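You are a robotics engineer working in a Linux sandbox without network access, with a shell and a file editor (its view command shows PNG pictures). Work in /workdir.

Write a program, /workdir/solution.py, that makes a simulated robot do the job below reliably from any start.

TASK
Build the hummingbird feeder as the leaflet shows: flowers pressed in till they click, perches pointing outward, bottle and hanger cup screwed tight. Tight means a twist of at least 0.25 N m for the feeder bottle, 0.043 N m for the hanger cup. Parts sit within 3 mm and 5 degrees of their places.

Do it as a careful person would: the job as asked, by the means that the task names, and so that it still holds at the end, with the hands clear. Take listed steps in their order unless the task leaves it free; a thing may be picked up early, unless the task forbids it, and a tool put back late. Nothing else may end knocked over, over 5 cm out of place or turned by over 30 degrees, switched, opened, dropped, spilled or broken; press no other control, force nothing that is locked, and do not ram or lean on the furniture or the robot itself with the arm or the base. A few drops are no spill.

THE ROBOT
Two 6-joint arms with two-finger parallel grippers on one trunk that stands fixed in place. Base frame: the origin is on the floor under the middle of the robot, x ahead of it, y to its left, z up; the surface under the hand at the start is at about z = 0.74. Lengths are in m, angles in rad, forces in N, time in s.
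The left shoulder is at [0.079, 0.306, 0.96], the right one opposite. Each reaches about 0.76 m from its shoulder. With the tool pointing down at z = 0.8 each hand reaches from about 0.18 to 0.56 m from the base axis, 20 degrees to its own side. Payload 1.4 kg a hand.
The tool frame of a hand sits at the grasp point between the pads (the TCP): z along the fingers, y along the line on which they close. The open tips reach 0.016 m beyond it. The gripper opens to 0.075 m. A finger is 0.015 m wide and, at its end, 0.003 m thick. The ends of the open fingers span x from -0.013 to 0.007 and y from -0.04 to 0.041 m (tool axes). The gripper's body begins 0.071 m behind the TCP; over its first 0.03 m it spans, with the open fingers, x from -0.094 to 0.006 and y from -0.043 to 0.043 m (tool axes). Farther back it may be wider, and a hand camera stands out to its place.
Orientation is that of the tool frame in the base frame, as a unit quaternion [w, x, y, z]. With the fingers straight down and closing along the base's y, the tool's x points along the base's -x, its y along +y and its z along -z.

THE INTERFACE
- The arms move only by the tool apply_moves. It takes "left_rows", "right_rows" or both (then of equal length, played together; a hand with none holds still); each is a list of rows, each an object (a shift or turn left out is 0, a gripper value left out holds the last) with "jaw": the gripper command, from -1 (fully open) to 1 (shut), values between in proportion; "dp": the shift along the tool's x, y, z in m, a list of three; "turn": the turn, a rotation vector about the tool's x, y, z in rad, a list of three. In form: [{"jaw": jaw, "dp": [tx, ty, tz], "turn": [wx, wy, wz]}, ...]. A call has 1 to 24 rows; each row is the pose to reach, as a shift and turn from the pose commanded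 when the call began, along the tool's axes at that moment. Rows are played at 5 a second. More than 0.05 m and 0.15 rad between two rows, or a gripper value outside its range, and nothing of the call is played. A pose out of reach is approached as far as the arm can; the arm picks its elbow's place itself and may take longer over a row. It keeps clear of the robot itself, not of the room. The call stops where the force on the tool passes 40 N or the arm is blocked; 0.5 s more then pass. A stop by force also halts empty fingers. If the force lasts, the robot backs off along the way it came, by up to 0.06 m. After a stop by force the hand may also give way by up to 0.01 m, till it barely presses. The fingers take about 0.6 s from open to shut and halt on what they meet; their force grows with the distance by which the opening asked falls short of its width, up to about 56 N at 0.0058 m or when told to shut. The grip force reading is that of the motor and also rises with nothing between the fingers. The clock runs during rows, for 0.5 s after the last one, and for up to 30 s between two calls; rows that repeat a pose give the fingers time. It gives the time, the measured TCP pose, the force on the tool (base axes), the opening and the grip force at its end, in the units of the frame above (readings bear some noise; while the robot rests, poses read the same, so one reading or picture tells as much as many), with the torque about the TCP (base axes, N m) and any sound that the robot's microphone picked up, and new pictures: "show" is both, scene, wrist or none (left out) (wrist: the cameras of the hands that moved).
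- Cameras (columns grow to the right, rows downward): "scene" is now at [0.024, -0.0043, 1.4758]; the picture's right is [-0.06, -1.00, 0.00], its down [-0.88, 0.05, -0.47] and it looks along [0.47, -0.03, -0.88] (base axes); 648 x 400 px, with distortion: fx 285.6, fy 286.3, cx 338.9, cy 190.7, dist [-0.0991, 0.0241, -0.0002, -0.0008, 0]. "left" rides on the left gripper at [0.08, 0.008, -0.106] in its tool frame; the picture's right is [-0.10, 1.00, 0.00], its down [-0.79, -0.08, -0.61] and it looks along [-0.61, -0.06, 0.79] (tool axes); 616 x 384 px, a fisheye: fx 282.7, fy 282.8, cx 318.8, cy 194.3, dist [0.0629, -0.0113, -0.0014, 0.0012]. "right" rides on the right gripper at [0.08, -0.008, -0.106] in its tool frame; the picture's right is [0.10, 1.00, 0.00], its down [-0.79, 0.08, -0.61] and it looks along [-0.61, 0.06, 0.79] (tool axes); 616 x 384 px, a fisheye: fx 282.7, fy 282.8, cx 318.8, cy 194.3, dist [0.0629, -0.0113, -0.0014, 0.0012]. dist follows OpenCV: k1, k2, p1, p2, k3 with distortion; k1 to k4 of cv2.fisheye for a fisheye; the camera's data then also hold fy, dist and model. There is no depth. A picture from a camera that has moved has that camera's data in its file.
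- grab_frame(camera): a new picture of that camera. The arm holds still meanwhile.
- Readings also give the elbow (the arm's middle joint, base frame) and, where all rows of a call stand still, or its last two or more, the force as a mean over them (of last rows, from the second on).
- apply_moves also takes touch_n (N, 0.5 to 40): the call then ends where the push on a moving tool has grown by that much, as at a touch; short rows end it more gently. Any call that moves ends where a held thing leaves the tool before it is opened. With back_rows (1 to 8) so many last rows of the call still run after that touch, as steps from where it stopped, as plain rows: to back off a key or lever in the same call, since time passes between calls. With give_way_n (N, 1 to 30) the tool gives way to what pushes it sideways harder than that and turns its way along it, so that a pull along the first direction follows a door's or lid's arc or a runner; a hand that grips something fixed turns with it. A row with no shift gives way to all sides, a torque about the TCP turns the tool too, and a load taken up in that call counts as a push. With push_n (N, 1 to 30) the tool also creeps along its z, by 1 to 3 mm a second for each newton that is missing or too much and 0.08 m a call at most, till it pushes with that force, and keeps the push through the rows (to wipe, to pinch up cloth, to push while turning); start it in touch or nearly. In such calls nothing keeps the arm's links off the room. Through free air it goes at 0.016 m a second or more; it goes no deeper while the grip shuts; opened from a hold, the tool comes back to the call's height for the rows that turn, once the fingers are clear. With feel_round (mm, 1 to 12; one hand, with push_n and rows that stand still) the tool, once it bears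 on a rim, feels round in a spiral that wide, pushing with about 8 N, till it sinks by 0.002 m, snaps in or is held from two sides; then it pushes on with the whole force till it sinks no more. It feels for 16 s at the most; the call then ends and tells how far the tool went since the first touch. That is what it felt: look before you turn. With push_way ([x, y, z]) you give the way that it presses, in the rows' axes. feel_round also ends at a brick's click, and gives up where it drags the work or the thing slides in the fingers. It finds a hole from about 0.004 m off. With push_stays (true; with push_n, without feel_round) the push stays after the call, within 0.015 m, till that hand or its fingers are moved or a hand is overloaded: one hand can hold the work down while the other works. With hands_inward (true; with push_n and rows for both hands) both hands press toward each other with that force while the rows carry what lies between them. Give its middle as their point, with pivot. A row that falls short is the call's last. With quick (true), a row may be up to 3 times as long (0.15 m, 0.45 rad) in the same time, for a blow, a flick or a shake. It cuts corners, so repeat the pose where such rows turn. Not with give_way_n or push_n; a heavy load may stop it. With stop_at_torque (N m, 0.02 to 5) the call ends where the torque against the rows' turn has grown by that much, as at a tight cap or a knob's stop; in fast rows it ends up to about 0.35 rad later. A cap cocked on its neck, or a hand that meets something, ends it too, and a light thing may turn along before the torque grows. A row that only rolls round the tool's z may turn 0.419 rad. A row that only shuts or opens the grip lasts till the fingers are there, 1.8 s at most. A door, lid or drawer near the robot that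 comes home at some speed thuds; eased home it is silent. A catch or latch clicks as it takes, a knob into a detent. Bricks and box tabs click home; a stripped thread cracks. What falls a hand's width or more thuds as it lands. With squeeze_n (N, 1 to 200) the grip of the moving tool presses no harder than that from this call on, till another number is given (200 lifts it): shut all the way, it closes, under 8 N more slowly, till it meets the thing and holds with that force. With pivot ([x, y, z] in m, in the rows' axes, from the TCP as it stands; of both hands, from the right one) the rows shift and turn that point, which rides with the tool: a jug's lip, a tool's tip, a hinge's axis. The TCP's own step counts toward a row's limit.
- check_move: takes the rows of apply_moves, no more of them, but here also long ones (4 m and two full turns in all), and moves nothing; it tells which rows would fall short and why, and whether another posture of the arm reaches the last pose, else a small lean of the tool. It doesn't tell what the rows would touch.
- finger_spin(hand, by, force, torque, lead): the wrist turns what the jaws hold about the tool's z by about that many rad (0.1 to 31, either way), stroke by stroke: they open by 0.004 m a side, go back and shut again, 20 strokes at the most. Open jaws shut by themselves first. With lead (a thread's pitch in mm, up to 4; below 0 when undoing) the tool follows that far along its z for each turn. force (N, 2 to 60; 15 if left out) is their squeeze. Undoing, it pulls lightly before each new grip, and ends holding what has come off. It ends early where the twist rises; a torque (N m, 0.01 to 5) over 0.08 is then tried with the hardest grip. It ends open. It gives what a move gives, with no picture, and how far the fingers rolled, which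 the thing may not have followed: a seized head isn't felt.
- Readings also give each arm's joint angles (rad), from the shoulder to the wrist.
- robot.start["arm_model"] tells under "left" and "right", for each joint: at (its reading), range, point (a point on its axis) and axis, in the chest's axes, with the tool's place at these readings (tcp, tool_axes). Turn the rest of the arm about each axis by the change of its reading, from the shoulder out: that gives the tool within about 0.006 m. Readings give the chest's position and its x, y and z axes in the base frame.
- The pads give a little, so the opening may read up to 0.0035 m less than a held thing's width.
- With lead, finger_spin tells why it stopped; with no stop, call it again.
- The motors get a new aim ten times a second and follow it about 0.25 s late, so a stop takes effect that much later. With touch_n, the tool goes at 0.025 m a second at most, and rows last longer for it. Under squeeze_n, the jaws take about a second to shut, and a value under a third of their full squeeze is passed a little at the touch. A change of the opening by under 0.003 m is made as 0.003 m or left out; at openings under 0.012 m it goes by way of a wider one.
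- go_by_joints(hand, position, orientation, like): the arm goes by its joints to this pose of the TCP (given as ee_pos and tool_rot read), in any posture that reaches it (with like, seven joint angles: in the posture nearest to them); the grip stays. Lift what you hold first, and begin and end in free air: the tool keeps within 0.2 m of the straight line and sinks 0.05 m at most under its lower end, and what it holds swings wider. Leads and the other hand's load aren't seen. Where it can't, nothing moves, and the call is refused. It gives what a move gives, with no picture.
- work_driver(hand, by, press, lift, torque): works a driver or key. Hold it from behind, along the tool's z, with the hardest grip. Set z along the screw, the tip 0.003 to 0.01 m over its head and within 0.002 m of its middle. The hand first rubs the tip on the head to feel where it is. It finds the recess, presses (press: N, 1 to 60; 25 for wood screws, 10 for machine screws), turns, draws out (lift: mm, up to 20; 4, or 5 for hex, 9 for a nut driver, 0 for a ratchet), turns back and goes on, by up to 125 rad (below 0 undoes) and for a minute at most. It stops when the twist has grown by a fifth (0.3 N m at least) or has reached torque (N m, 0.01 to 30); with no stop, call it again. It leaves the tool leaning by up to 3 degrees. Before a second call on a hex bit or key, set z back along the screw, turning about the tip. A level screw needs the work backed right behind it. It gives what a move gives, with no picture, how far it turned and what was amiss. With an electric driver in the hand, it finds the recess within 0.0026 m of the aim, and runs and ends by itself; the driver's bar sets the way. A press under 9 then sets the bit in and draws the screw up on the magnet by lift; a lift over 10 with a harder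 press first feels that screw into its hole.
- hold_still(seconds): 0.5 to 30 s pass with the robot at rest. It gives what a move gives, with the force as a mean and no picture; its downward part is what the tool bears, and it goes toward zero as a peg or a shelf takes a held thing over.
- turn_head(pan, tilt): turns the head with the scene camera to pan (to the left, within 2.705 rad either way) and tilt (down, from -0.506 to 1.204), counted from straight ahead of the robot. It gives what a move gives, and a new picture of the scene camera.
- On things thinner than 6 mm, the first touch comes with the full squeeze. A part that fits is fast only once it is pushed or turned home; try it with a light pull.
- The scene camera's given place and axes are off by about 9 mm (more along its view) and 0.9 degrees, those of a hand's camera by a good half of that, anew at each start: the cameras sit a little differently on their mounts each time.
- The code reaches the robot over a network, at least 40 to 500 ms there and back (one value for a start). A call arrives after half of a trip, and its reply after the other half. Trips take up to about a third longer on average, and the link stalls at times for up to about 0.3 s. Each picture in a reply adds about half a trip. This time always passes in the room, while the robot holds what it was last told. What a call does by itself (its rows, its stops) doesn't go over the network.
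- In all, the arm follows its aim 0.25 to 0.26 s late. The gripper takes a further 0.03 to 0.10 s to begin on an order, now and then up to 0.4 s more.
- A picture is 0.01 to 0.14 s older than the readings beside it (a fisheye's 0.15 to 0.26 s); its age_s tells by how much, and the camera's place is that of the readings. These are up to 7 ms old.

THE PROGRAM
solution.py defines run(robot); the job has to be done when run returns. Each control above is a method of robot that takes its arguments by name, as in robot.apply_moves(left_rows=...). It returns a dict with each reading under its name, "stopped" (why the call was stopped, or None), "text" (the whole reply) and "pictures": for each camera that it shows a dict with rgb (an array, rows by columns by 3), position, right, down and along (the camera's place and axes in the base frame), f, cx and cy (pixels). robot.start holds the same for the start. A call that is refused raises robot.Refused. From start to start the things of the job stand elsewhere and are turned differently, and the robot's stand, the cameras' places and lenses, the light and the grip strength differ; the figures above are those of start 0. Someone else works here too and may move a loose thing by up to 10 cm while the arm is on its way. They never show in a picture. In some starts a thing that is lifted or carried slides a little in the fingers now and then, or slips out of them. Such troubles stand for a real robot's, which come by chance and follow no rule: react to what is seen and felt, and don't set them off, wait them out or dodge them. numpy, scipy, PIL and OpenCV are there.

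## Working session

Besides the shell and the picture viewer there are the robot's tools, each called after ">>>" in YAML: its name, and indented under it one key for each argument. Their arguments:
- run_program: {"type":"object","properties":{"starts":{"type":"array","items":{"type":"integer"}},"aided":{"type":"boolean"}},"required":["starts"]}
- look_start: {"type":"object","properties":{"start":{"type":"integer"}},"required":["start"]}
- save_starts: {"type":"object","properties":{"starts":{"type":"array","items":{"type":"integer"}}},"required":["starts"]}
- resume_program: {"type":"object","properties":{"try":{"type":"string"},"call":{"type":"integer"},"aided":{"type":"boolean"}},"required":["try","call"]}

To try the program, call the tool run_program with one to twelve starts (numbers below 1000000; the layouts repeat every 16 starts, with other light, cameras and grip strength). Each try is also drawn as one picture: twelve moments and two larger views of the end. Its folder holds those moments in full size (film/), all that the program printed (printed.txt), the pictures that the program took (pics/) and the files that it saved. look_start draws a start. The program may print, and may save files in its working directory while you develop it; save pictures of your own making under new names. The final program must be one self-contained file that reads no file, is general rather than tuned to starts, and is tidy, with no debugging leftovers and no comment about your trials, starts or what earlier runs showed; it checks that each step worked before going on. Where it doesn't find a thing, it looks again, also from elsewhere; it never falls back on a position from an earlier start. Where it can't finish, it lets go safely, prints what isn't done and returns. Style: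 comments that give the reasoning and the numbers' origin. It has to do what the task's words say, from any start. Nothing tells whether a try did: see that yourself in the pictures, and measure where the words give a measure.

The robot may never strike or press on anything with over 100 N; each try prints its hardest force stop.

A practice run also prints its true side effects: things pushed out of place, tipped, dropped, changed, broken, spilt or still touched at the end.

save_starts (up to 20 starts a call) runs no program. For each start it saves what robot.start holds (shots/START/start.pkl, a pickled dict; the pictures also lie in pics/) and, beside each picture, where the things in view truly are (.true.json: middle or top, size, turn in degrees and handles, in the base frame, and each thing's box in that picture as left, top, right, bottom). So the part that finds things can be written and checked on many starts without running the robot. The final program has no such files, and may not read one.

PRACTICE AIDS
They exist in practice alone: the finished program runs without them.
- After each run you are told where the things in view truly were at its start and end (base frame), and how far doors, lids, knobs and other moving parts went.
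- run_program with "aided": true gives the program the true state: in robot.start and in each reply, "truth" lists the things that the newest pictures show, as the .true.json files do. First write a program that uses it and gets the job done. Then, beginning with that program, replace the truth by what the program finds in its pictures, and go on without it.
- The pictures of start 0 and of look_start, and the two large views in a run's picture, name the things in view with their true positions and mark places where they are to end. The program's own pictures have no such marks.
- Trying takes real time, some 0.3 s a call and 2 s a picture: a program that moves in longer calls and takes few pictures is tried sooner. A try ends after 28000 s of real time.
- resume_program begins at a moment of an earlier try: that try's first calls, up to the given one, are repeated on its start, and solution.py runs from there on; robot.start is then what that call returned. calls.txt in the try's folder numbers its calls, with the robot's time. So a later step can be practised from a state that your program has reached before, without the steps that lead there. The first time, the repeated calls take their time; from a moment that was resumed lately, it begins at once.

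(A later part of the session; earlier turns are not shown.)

View /workdir/tmp/a.png

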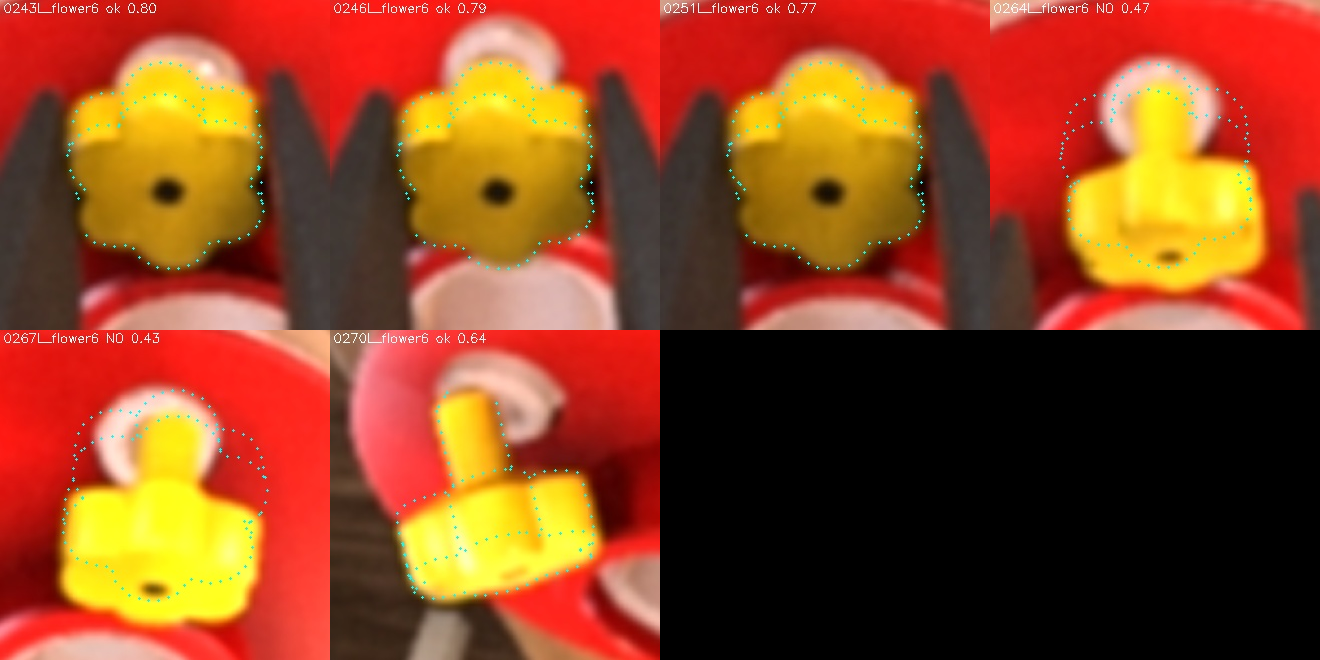

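```bash
cd /workdir/dev; wc -l src/*; cat src/10_frames.py src/20_shapes.py src/40_belief.py src/50_arm.py
```

```text
   119 src/10_frames.py
   211 src/20_shapes.py
   277 src/30_vision.py
    70 src/40_belief.py
   374 src/50_arm.py
   111 src/55_kinds.py
   212 src/60_scene.py
   143 src/70_motion.py
   149 src/75_finder.py
   182 src/80_plans.py
   232 src/85_handling.py
    70 src/87_sliding.py
    95 src/88_screwing.py
   228 src/90_job.py
  2473 total
"""Build the hummingbird feeder: cover, three flowers, three perches, bottle, hanger cup.

The arms' readings are off by millimetres and degrees, the fits are below a millimetre.  So every
part has a shape model whose outline is fitted to the hand cameras' pictures, and one Kalman filter
estimates the parts' poses together with the errors of the arms and cameras.  Grasps, hand-overs
and paths are searched in that estimate.  Lengths are in m, except that shapes are drawn in mm.
"""
from collections import namedtuple
from itertools import islice

import cv2
import numpy as np
from scipy import fft, ndimage
from scipy.spatial import Delaunay, cKDTree
from scipy.spatial.transform import Rotation

MM = 0.001
DEG = np.pi / 180
TABLE = 0.74
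X, Y, Z = np.eye(3)


class Failed(Exception):
    """A step did not work; the caller may try it another way."""


class Changed(Failed):
    """A thing has turned out to lie otherwise than was planned for."""


class Blocked(Failed):
    """There is no free way for an arm, so it has not moved."""


# ---------------------------------------------------------------- frames (4 x 4, or stacks of them)

def unit(v):
    return v / (np.linalg.norm(v, axis=-1, keepdims=True) + 1e-15)


def ramp(value, zero, one):
    return np.clip((value - zero) / (one - zero), 0, 1)


def frame(rotation=np.eye(3), place=(0, 0, 0)):
    rotation, place = np.asarray(rotation), np.asarray(place)
    out = np.zeros(np.broadcast_shapes(rotation.shape[:-2], place.shape[:-1]) + (4, 4))
    out[..., :3, :3], out[..., :3, 3], out[..., 3, 3] = rotation, place, 1
    return out


def shift(x=0.0, y=0.0, z=0.0):
    return frame(place=np.stack(np.broadcast_arrays(x, y, z), -1))


def turn(axis, angle):
    cross = np.cross(np.eye(3), axis)
    angle = np.asarray(angle, float)[..., None, None]
    return frame(np.eye(3) + np.sin(angle) * cross + (1 - np.cos(angle)) * (cross @ cross))


def inverse(pose):
    back = np.swapaxes(pose[..., :3, :3], -1, -2)
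    return frame(back, -(back @ pose[..., :3, 3:])[..., 0])


def apply(pose, points):
    return np.atleast_2d(points) @ np.swapaxes(pose[..., :3, :3], -1, -2) + pose[..., None, :3, 3]


def to_twist(pose):
    """The shift and the rotation vector of a pose, as six numbers."""
    return np.concatenate([pose[..., :3, 3], Rotation.from_matrix(pose[..., :3, :3]).as_rotvec()], -1)


def from_twist(twist):
    return frame(Rotation.from_rotvec(twist[..., 3:]).as_matrix(), twist[..., :3])


def adjoint(pose):
    """Turns a small motion given in the pose's own axes into one about the base frame's origin."""
    rotation = pose[:3, :3]
    return np.block([[rotation, np.cross(np.eye(3), pose[:3, 3]) @ rotation], [np.zeros((3, 3)), rotation]])


def angle_between(a, b):
    trace = (a[..., :3, :3] * b[..., :3, :3]).sum((-1, -2))
    return np.arccos(np.clip((trace - 1) / 2, -1, 1))


def heading(pose):
    return np.arctan2(pose[1, 0], pose[0, 0])


def facing(direction):
    """Frames whose z points along the given unit vectors."""
    direction = np.asarray(direction, float)
    return turn(Z, np.arctan2(direction[..., 1], direction[..., 0])) @ turn(Y, np.arccos(direction[..., 2]))


def circle(count, period=2 * np.pi):
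    return np.arange(count) * period / count


def combos(*stacks):
    """The product of one frame from each stack, for every choice."""
    out = np.eye(4)[None]
    for stack in stacks:
        out = (out[:, None] @ np.reshape(stack, (1, -1, 4, 4))).reshape(-1, 4, 4)
    return out


def all_turns(directions, rolls, period=2 * np.pi):
    """Evenly spread orientations: z along a Fibonacci spiral, with several rolls about it."""
    k = np.arange(directions)
    return combos(turn(Z, k * np.pi * (3 - 5 ** 0.5)) @ turn(Y, np.arccos(1 - 2 * k / (directions - 1))),
                  turn(Z, circle(rolls, period)))


# ---------------------------------------------------------------- shapes

NOTHING, RED, YELLOW, GREEN, COPPER, CLEAR, BOARD, DARK, TINTED = range(9)


def ring(radius, count, centre=(0, 0), phase=0.0):
    """A polygon that stands for a circle: its corners lie as far outside as its sides lie inside."""
    angle = circle(count) + phase
    return np.add(centre, radius * (1 + (np.pi / count) ** 2 / 3) * np.c_[np.cos(angle), np.sin(angle)])


def polygon(half_width, count):
    angle = circle(count) + np.pi / count
    return half_width / np.cos(np.pi / count) * np.c_[np.cos(angle), np.sin(angle)]


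def oblong(x0, x1, y0, y1):
    return np.array([[x1, y1], [x0, y1], [x0, y0], [x1, y0]], float)


def lifted(loop, z):
    return np.c_[loop, np.full(len(loop), z)]


def loft(sections, hollow=False):
    """A solid through (outline, height) sections, going up its outside and down its inside."""
    loops = [lifted(*section) for section in sections]
    n, m = len(loops[0]), len(loops)
    i, j = np.arange(n), (np.arange(n) + 1) % n
    faces = []
    for k in range(m if hollow else m - 1):
        a, b = k * n, (k + 1) % m * n
        faces += [np.c_[a + i, a + j, b + j], np.c_[a + i, b + j, b + i]]
    if not hollow:
        loops += [loops[0].mean(0), loops[-1].mean(0)]
        top = (m - 1) * n
        faces += [np.c_[np.full(n, m * n), j, i], np.c_[np.full(n, m * n + 1), top + i, top + j]]
    return np.vstack(loops), np.vstack(faces)


def lathe(profile, count, centre=(0, 0), hollow=False):
    return loft([(ring(radius, count, centre), z) for radius, z in profile], hollow)


def tube(outer, inner, z0, z1, count, centre=(0, 0)):
    return lathe([(outer, z0), (outer, z1), (inner, z1), (inner, z0)], count, centre, True)


def square_tube(outer, inner, z0, z1, centre=(0, 0)):
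    return loft([(polygon(h, 4) + centre, z) for h, z in ((outer, z0), (outer, z1), (inner, z1), (inner, z0))], True)


def prism(outline, z0, z1):
    return loft([(outline, z0), (outline, z1)])


def placed(solid, pose):
    return apply(pose, solid[0]), solid[1]


def rod(a, b, radius):
    way = np.subtract(b, a)
    return placed(prism(ring(radius, 10), 0, np.linalg.norm(way)), shift(*a) @ facing(unit(way)))


def plate(outline, holes, z0, z1):
    loops = [outline] + holes
    points = np.vstack(loops)
    owner = np.repeat(np.arange(len(loops)), [len(loop) for loop in loops])
    flat = Delaunay(points).simplices
    flat = flat[~((owner[flat] == owner[flat[:, :1]]).all(1) & (owner[flat[:, 0]] > 0))]
    n = len(points)
    faces = [flat[:, ::-1], flat + n]
    for k in range(len(loops)):
        i = np.flatnonzero(owner == k)
        j = np.roll(i, 1 if k else -1)
        faces += [np.c_[i, j, j + n], np.c_[i, j + n, i + n]]
    return np.vstack([lifted(points, z0), lifted(points, z1)]), np.vstack(faces)


class Shape:
    """A triangle mesh from (solid in mm, colour) pairs, with its edges and points on its skin."""

    def __init__(self, solids):
        starts = np.cumsum([0] + [len(vertices) for (vertices, _), _ in solids])
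        self.vertices = np.vstack([vertices for (vertices, _), _ in solids]) * MM
        self.faces = np.vstack([faces + start for ((_, faces), _), start in zip(solids, starts)])
        self.colours = np.concatenate([np.full(len(faces), colour) for (_, faces), colour in solids])
        self.glossy = self.colours == TINTED
        self.colours[self.glossy] = RED
        a, b, c = np.moveaxis(self.vertices[self.faces], 1, 0)
        self.normals = unit(np.cross(b - a, c - a))
        pairs = np.sort(np.vstack([self.faces[:, [k, k - 1]] for k in range(3)]), 1)
        order = np.lexsort(pairs.T)
        sides = (order % len(self.faces)).reshape(-1, 2)
        bend = (self.normals[sides[:, 0]] * self.normals[sides[:, 1]]).sum(1)
        bent = bend < 0.99999
        self.edges, self.sides, self.sharp = pairs[order][::2][bent], sides[bent], bend[bent] < 0.5
        self.centre = (self.vertices.min(0) + self.vertices.max(0)) / 2
        self.radius = np.linalg.norm(self.vertices - self.centre, axis=1).max()
        self._skins, self._tree = {}, None

    def skin(self, spacing):
        """Points on the surface, one for each cube of that size, and their colours."""
        if spacing not in self._skins:
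            corners = self.vertices[self.faces]
            area = np.linalg.norm(np.cross(corners[:, 1] - corners[:, 0], corners[:, 2] - corners[:, 0]), axis=1)
            face = np.repeat(np.arange(len(area)), np.ceil(2.5 * area / spacing ** 2).astype(int))
            shares = np.random.default_rng(0).dirichlet([1, 1, 1], len(face))
            points = (corners[face] * shares[..., None]).sum(1)
            keep = np.unique(np.round(points / spacing) @ [1, 1e3, 1e6], return_index=True)[1]
            self._skins[spacing] = points[keep], self.colours[face[keep]]
        return self._skins[spacing]

    def distance(self, points, limit):
        if self._tree is None:
            self._tree = cKDTree(self.skin(1.2 * MM)[0])
        return np.minimum(self._tree.query(points, distance_upper_bound=limit, eps=0.05)[0], limit)


# The sizes below come from fitting these shapes to close pictures of the parts.  A part's z runs
# up its axis as mounted, from the end that goes in first.
THIRDS = circle(3)
TUBE_CIRCLE, SOCKET_CIRCLE = 40, 65


def on_thirds(radius):
    return radius * np.c_[np.cos(THIRDS), np.sin(THIRDS)]


def basin_shape(outer=56.6, inner=53.1, foot=3, rim=26, floor=4.7, neck_outer=17.2, neck_inner=13.6, neck_top=38.6,
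                tube_outer=7.2, tube_inner=4.3, tube_top=32.2, socket_outer=8.3, socket_inner=5.3,
                socket_foot=0.9, socket_top=22.2):
    socket = square_tube(socket_outer, socket_inner, socket_foot, socket_top, (SOCKET_CIRCLE, 0))
    return Shape([(lathe([(outer, foot), (outer, rim), (inner, rim), (inner, floor)], 48), CLEAR),
                  (tube(neck_outer, neck_inner, floor, neck_top, 24), CLEAR)]
                 + [(tube(tube_outer, tube_inner, floor, tube_top, 14, c), CLEAR) for c in on_thirds(TUBE_CIRCLE)]
                 + [(placed(socket, turn(Z, a)), RED) for a in THIRDS])


def cover_shape(outer=57, thick=3, hole=8.1, collar_outer=23.3, collar_inner=18.3, top=17.6):
    holes = [ring(collar_inner + 1, 24)] + [ring(hole, 16, c) for c in on_thirds(TUBE_CIRCLE)]
    return Shape([(plate(ring(outer, 48), holes, 0, thick), RED),
                  (tube(collar_outer, collar_inner, 0.01, top, 32), RED)])


def flower_shape(stem=3.7, tip=2.3, under=15.7, top=23.5, petal=4.95, petal_circle=7.5):
    angle = circle(36)
    aside = (angle + np.pi / 6) % (np.pi / 3) - np.pi / 6
    reach = petal_circle * np.cos(aside) + np.sqrt(petal ** 2 - (petal_circle * np.sin(aside)) ** 2)
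    head = reach[:, None] * np.c_[np.cos(angle), np.sin(angle)]
    return Shape([(lathe([(tip, 0), (stem, 1.5), (stem, under + 1)], 12), YELLOW), (prism(head, under, top), YELLOW)])


def perch_shape(peg=5.05, tip=3.5, taper=2.8, under=18.8, block=6.55, top=34.2, arm_z=25, arm=33.5, bar=21.1, wire=2.5):
    return Shape([(loft([(polygon(tip, 4), 0), (polygon(peg, 4), taper), (polygon(peg, 4), under + 1)]), GREEN),
                  (prism(polygon(block, 4), under, top), GREEN),
                  (rod((0, 0, arm_z), (arm, 0, arm_z), wire), GREEN),
                  (rod((arm, -bar, arm_z), (arm, bar, arm_z), wire), GREEN)])


def bottle_shape(neck=12.6, neck_top=19.3, shoulder=22.5, belly=27.7, belly0=29, belly1=117.5, crown=18.5,
                 crown_top=132, cap=12.3, cap_top=136, stud=3.6, top=147):
    wall = [(neck, 0), (neck, neck_top), (shoulder, neck_top + 0.1), *((belly, z) for z in np.linspace(belly0, belly1, 5)), (crown, crown_top)]
    return Shape([(lathe(wall, 64), TINTED), (lathe([(cap, crown_top + 0.01), (cap, cap_top), (stud, cap_top), (stud, top)], 20), RED)])


def cup_shape(boss=9.4, bore=5.2, under=12.9, outer=22.6, inner=20.3, rim=32.8, eye=8.6, eye_z=47, wire=1.6):
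    wall = [(bore, 9), (bore, 0), (boss, 0), (boss, under), (outer, under), (outer, rim), (inner, rim), (inner, under + 2)]
    hoop = lathe([(eye + wire * np.cos(a), wire * np.sin(a)) for a in circle(6)], 14, hollow=True)
    return Shape([(lathe(wall, 24), COPPER), (rod((0, 0, under), (0, 0, eye_z - eye), wire), COPPER),
                  (placed(hoop, shift(z=eye_z) @ turn(X, np.pi / 2)), COPPER)])


def board_shape(length, width, fittings):
    slab = prism(oblong(-length / 2, length / 2, -width / 2, width / 2), 0, 8)
    return Shape([(solid, BOARD) for solid in [slab] + fittings])


def rack_shape(ring_x=-46, outer=22.2, inner=14.4, top=29.6, pin_x=48, pin=2.5, pin_top=21):
    return board_shape(190, 90, [tube(outer, inner, 7, top, 20, (ring_x, 0)),
                                 prism(ring(pin, 8, (pin_x, 0)), 7, pin_top)])


def flower_board_shape(pitch=77, outer=9.2, inner=4.6, top=23):
    return board_shape(220, 60, [tube(outer, inner, 7, top, 12, (x, 0)) for x in (-pitch, 0, pitch)])


def perch_board_shape(pitch=76.6, socket_y=18.2, outer=10, inner=5.9, socket_top=23.8, post_y=-16.3, post_x=6, post=3.9, top=28.6):
    places = (-pitch, 0, pitch)
    return board_shape(230, 80, [square_tube(outer, inner, 7, socket_top, (x, socket_y)) for x in places]
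                       + [prism(oblong(x - post_x, x + post_x, post_y - post, post_y + post), 7, top) for x in places])


# A finger in the tool frame: z, its slanted edge's x (the straight edge is at FINGER_EDGE), and how
# far its inner and outer faces lie from the pad's plane.
FINGER = np.array([[-56, -96.3, 3.8, 26], [-42, -62.2, 3.1, 20.5], [-30, -45.7, 2.5, 15.4], [-20, -37.2, 1.9, 11],
                   [-10, -28.3, 1.4, 7.1], [0, -20, 0.9, 5.5], [8, -11.8, 0.4, 4], [14.8, -3.8, 0, 3]])
FINGER_EDGE = 7.6
FULL_OPENING = 0.075


def fingers_shape(opening):
    half = opening / MM / 2
    shape = Shape([(loft([(oblong(x, FINGER_EDGE, *sorted([side * (half + inner), side * (half + outer)])), z)
                          for z, x, inner, outer in FINGER]), DARK) for side in (-1, 1)])
    # The rear half is seen against the equally dark gripper, so it has no outline.
    shape.colours[shape.vertices[shape.faces, 2].min(1) < -31 * MM] = NOTHING
    return shape


# ---------------------------------------------------------------- the estimate

class Belief:
    """The joint covariance of all estimated quantities."""

    def __init__(self):
        self.nodes, self.covariance = [], np.zeros((0, 0))

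    def add(self, node, size):
        start = len(self.covariance)
        self.covariance = np.pad(self.covariance, (0, size))
        self.nodes.append(node)
        return slice(start, start + size)

    def step(self, normal, gradient):
        """One Gauss-Newton step of the iterated Kalman update; gives the covariance that it would leave."""
< truncated lines 363-493 >
...p.zeros(q.shape)
        for link, centre, mass in MASSES:
            place = apply(frames[..., link, :, :], np.array(centre))[..., 0, :]
            rise = motions[..., 2, :] + motions[..., 3, :] * place[..., 1:2] - motions[..., 4, :] * place[..., :1]
            load -= 9.8 * mass * rise * (np.arange(6) <= link)
        eye = np.eye(6) + 0 * q[..., None]
        return np.concatenate([eye, eye * load[..., None], eye * np.tanh(load / 0.05)[..., None],
                               -eye[..., :1] * self.play_at(q)[..., None, None]], -1)

    def play_at(self, q):
        return np.clip(self.play + (q[..., 0] - self.read[0]) / PLAY, -1, 1)

    def frames(self, q):
        return self.parent.pose() @ link_frames(self.sign, q + self.causes(q) @ self.value)

    def pose(self):
        inputs = (self.read, self.value, self.parent.value)
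        if any(new is not old for new, old in zip(inputs, self.known)):
            self.known = inputs + (self.frames(self.read)[5],)
        return self.known[3]

    def motions(self):
        return joint_motions(self.sign, self.frames(self.read)) @ self.causes(self.read)

    def drift(self):
        return self.value - self.prior

    def step(self, change):
        self.value = self.value + change


def camera_pose(picture):
    u, _, v = np.linalg.svd(np.c_[picture["right"], picture["down"], picture["along"]])
    return frame(u @ v, picture["position"])


def eased(count):
    t = np.arange(1, count + 1) / count
    return t * t * (3 - 2 * t)


class Arm:
    """One arm: where its hand truly is, and moves that allow for its soft, sticky joints."""

    def __init__(self, robot, belief, side):
        self.robot, self.side, self.sign = robot, side, 1 if side == "right" else -1
        self.origin = shift(0.06, -0.3 * self.sign, 0.92)
        self.foot = Node(belief, None, self.origin, spread(2 * MM, (0.012, 0.02, 0.001)))
        self.joints = Joints(belief, self.foot, self.sign)
        self.hand = Node(belief, self.joints, np.eye(4), WOBBLE)
        self.held, self.grip, self.span = None, None, 0.0  # the part in the hand, by which of its grips, how wide
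        self.jaw, self.heard = FULL_OPENING, ""
        self.note(robot.start)
        self.aim = self.q
        picture = robot.start["pictures"][side]
        self.camera = Node(belief, self.hand, inverse(self.read_pose(self.q)) @ camera_pose(picture),
                           spread((4 * MM, 4 * MM, 10 * MM), 0.01))
        self.cast = colour_cast(picture["rgb"])

    @property
    def q(self):
        return self.joints.read

    def pose(self):
        return self.hand.pose()

    def read_pose(self, q):
        return self.origin @ link_frames(self.sign, q)[..., 5, :, :]

    def note(self, reply):
        """Take in a reply's readings.  The position is the steadiest of them, so it refines the angles."""
        q = np.delete(reply[self.side + "_joint angles"], 2)
        told = frame(Rotation.from_quat(np.roll(reply[self.side + "_tool_rot"], -1)).as_matrix(), reply[self.side + "_ee_pos"])
        frames = self.origin @ link_frames(self.sign, q)
        weights = 1 / spread(0.12 * MM, 0.001)
        rows = weights[:, None] * (adjoint(inverse(frames[5])) @ joint_motions(self.sign, frames))
        q = q + np.linalg.solve(rows.T @ rows + np.eye(6) / 0.0006 ** 2, rows.T @ (weights * to_twist(inverse(frames[5]) @ told)))
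        # The unexplained error belongs to a posture: it fades as the arm moves on, and a new one comes.
        keep = np.exp(-abs(q - self.q).max() / 0.4)
        covariance = self.hand.belief.covariance
        covariance[self.hand.slot] *= keep
        covariance[:, self.hand.slot] *= keep
        self.hand.loosen(WOBBLE * np.sqrt(1.03 - keep ** 2))
        self.hand.value = self.hand.prior = from_twist(keep * to_twist(self.hand.value))
        self.joints.play, self.joints.read = self.joints.play_at(q), q
        self.width = reply[self.side + "_width"]
        self.force, self.twist = np.array(reply[self.side + "_force"]), reply[self.side + "_moment"][2]
        self.heard += reply.get("text", "")

    def solve(self, poses):
        """The readings at which the hand truly has these poses."""
        true = joints_for(self.sign, inverse(self.foot.pose()) @ poses)
        q = true - self.joints.value[:6]
        good = leeway(q) > -0.1
        for _ in range(2):
            q[good] = true[good] - self.joints.causes(q[good]) @ self.joints.value
        return q

    def solve_near(self, poses):
        """The same close to the present posture, where the hand's present error holds too."""
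        return self.solve(poses @ inverse(self.hand.value))

    def rows(self, aims):
        twists, last = to_twist(inverse(self.read_pose(self.aim)) @ self.read_pose(aims)), np.zeros(3)
        for twist in twists:  # past half a turn, a rotation vector has to run on and not flip
            twist[3:] = last = min(twist[3:], twist[3:] - 2 * np.pi * unit(twist[3:]), key=lambda way: np.linalg.norm(way - last))
        return {self.side + "_rows": [{"dp": t[:3].tolist(), "turn": t[3:].tolist(), "jaw": 1 - 2 * self.jaw / FULL_OPENING}
                                      for t in twists]}

    def allowed(self, corners):
        """Whether the robot, which keeps clear of itself, would go through these postures."""
        postures = np.vstack([np.linspace(a, b, 24 // len(corners) + 1)[1:] for a, b in zip([self.q] + corners, corners)])
        try:
            return "short" not in self.robot.check_move(**self.rows(postures))["text"]
        except self.robot.Refused:
            return True  # too long to be checked in one go; play notices a row that falls short

    def play(self, aims, **options):
        """Send the joints' aims as rows.  Raises Failed if the robot stops or falls short on the way."""
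        for some in np.array_split(aims, (len(aims) + 19) // 20):
            try:
                reply = self.robot.apply_moves(**self.rows(some), **options)
            except self.robot.Refused as refusal:
                raise Failed(f"the robot refuses a move of the {self.side} arm: {refusal}")
            self.note(reply)
            self.aim = some[-1]
            if reply["stopped"] or "out of reach" in reply["text"]:
                self.take_aim()
                raise Failed(f"the {self.side} arm stopped: {reply['stopped'] or 'out of reach'}")

    def take_aim(self):
        """After a stop the robot's commanded pose is unknown: command the present one outright."""
        for _ in range(4):
            self.aim, pose = self.q, self.read_pose(self.q)
            try:
                return self.note(self.robot.go_by_joints(
                    hand=self.side, position=pose[:3, 3].tolist(), like=np.insert(self.q, 2, 0).tolist(),
                    orientation=np.roll(Rotation.from_matrix(pose[:3, :3]).as_quat(), 1).tolist()))
            except self.robot.Refused:  # too near the robot itself: up and away from it first
                away = pose[:3, :3].T @ [0.006, -0.004 * self.sign, 0.01]
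                self.note(self.robot.apply_moves(**{self.side + "_rows": [{"dp": away.tolist()}]}))

    def bearing(self, q):
        """How far the joints' aims have to lead to bear the held part."""
        if not self.held:
            return np.zeros(6)
        return self.winding(q, apply(self.read_pose(q) @ self.held.value, self.held.shape.centre)[0], self.held.kind.weight * Z)

    def lead(self, ways, q=None):
        """What to add to the joints' aims so that they arrive, moving these ways (-1 to 1)."""
        return ways * FRICTION + self.bearing(self.q if q is None else q)

    def spaced(self, aims):
        """The aims, with more between them wherever a step would pass a row's limits (0.05 m, 0.15 rad)."""
        if not np.isfinite(aims).all():
            raise Failed(f"the {self.side} arm cannot reach that far")
        out, last = [], self.aim
        for aim in aims:
            step = to_twist(inverse(self.read_pose(last)) @ self.read_pose(aim))
            count = int(max(np.linalg.norm(step[:3]) / 0.044, np.linalg.norm(step[3:]) / 0.135)) + 1
            out += list(np.linspace(last, aim, count + 1)[1:])
            last = aim
        return np.array(out)

    def leading(self, postures):
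        """Aims for these postures, each joint's leading by its friction in the way that it moves."""
        ways = np.clip((self.aim - self.q - self.lead(0)) / FRICTION, -1, 1)
        aims, last = [], self.q
        for q in postures:
            ways = np.clip(ways + (q - last) / 0.001, -1, 1)
            aims.append(q + self.lead(ways, q))
            last = q
        return np.array(aims + aims[-1:])

    def follow(self, postures):
        self.play(self.spaced(self.leading(postures)))
        # Near itself the robot may cut a row a little short without a word; all later rows would be off by that.
        lag = self.aim - self.q - self.lead(0)
        miss = to_twist(inverse(self.read_pose(self.q)) @ self.read_pose(self.q + lag - np.clip(lag, -2 * FRICTION, 2 * FRICTION)))
        if (abs(miss) > spread(5 * MM, 0.03)).any():
            self.take_aim()

    def winding(self, postures, point, force, torque=np.zeros(3)):
        """How far each joint's aim has to lead for the hand to exert this force at a point, and this torque."""
        return np.r_[force, torque + np.cross(point, force)] @ joint_motions(self.sign, self.joints.frames(postures)) / STIFFNESS

    def settle(self, held, target, allowed, tries=4):
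        """Bring a frame that rides on the hand to a target, within what is allowed along and about its axes.

        The big joints stick and then jump by 2 mm or so, so the wrist makes the last, small corrections.
        Each move lands about 0.7 mm off by chance, so more tries only help by luck.
        """
        for _ in range(tries):
            pose = self.pose() @ held
            miss = to_twist(inverse(pose) @ target) / allowed
            if abs(miss).max() < 1:
                return
            rows = adjoint(inverse(pose)) @ joint_motions(self.sign, self.joints.frames(self.q)) / allowed[:, None]
            for moving in (np.arange(6) > 2, np.ones(6, bool)):
                some = rows * moving
                step = np.linalg.solve(some.T @ some + np.eye(6) / 0.02 ** 2, some.T @ miss)
                if abs(rows @ step - miss).max() < 0.7:
                    break
            way = np.sign(step) * (abs(step) > 0.001)
            aim = self.q + step * abs(way) + self.lead(way * SHORT_MOVE)
            self.play(self.spaced([(self.aim + aim) / 2, aim, aim]))

    def travel(self, corners):
        """Straight in joint space from corner to corner, slowing at each so that the lag cuts none."""
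        postures, last = [], self.q
        for q in corners:
            poses = self.read_pose(np.linspace(last, q, 9))
            steps = to_twist(inverse(poses[:-1]) @ poses[1:])
            count = 12 * max(np.linalg.norm(steps[:, :3], axis=1).max() / 0.04, np.linalg.norm(steps[:, 3:], axis=1).max() / 0.13)
            postures += list(last + eased(int(count) + 2)[:, None] * (q - last))
            last = q
        self.follow(postures)

    def line_to(self, pose, count):
        start = self.pose()
        return self.solve_near(start @ from_twist(eased(count)[:, None] * to_twist(inverse(start) @ pose)))

    def glide(self, pose, pace=0.008):
        """In a straight line, at about that many m a row."""
        step = to_twist(inverse(self.pose()) @ pose)
        postures = self.line_to(pose, int(max(np.linalg.norm(step[:3]) / pace, np.linalg.norm(step[3:]) / 0.07)) + 2)
        if leeway(postures).min() < -0.02:
            raise Failed(f"the {self.side} arm cannot reach that far")
        self.follow(postures)

    def relax(self):
        """Aim where the joints are, so that they press on nothing."""
        aim = self.q + self.lead(0)
        self.play(self.spaced([(self.aim + aim) / 2, aim]))

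    def press(self, point, force):
        """Push with a force at a point of the hand, building it up over a second."""
        aim = self.q + self.lead(0) + self.winding(self.q, point, force)
        try:
            self.play(self.spaced(self.aim + eased(5)[:, None] * (aim - self.aim)))
        except Failed:
            pass  # a hard push counts as a blocked arm; what it has done shows in the part

    def set_jaw(self, opening, **options):
        self.jaw = float(np.clip(opening, 0, FULL_OPENING))
        self.play(self.aim[None], **options)

    def load(self):
        """The weight (N) that the hand bears."""
        return -self.robot.hold_still(seconds=2)[self.side + "_force"][2]

    def gripping(self):
        """Whether the shut fingers have a thing of the expected width between them; the pads give by up to 3.5 mm."""
        return self.width > max(self.span - 4 * MM, 0.4 * self.span)

    def view(self):
        return View(self.robot.grab_frame(camera=self.side)["pictures"][self.side], self.camera, self.cast)


def finger_spheres():
    """(x, y from the pad's plane, z, radius) of spheres that fill one finger."""
    out = []
    for z in (14, 11, 8, 4, 0, -5, -10, -16, -23, -31, -41, -53):
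        x, inner, outer = (np.interp(z, FINGER[:, 0], FINGER[:, k]) for k in (1, 2, 3))
        r = (outer - inner) / 2
        count = int((FINGER_EDGE - x - 2 * r) / max(1.6 * r, 3.2)) + 2
        out += [(along, inner + r, z, r) for along in np.linspace(x + r, FINGER_EDGE - r, count)]
    return np.array(out) * MM


FINGER_SPHERES = finger_spheres()
# Finger slide, roll housing and camera with its stalk (tool frame), and the links (link, x, z, radius), in mm.
BODY_SPHERES = np.array([(x, y, -84, 20) for x in (-80, -56, -32, -8) for y in (-30, 0, 30)]
                        + [(-44, 0, z, 37) for z in (-115, -145, -175, -200)]
                        + [(10, 0, -122, 16), (35, 0, -124, 14), (60, 0, -122, 14), (88, 0, -118, 27)]) * MM
LINK_SPHERES = ([(1, 0, z, 50) for z in (130, 200, 264)] + [(2, x, 60, 48) for x in (40, 90, 140, 190, 245)]
                + [(3, 37, 20, 48), (3, 74, 35, 48)])


def hand_spheres(opening):
    finger = FINGER_SPHERES + [0, opening / 2, 0, 0]
    return np.vstack([finger, finger * [1, -1, 1, 1], BODY_SPHERES])


def arm_spheres(frames, opening):
    """Centres (..., n, 3) and radii of spheres round the whole arm."""
    hand = hand_spheres(opening)
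    links = [apply(frames[..., link, :, :], np.array([x, 0, z]) * MM) for link, x, z, _ in LINK_SPHERES]
    return (np.concatenate([apply(frames[..., 5, :, :], hand[:, :3])] + links, -2),
            np.r_[hand[:, 3], [r * MM for *_, r in LINK_SPHERES]])


def gaps(centres, radii, other_centres, other_radii):
    """For each of the first spheres, the gap to the nearest of the others."""
    squares = (centres ** 2).sum(-1)[..., None] + (other_centres ** 2).sum(-1) - 2 * centres @ other_centres.T
    return (np.sqrt(np.maximum(squares, 0)) - other_radii).min(-1) - radii
```

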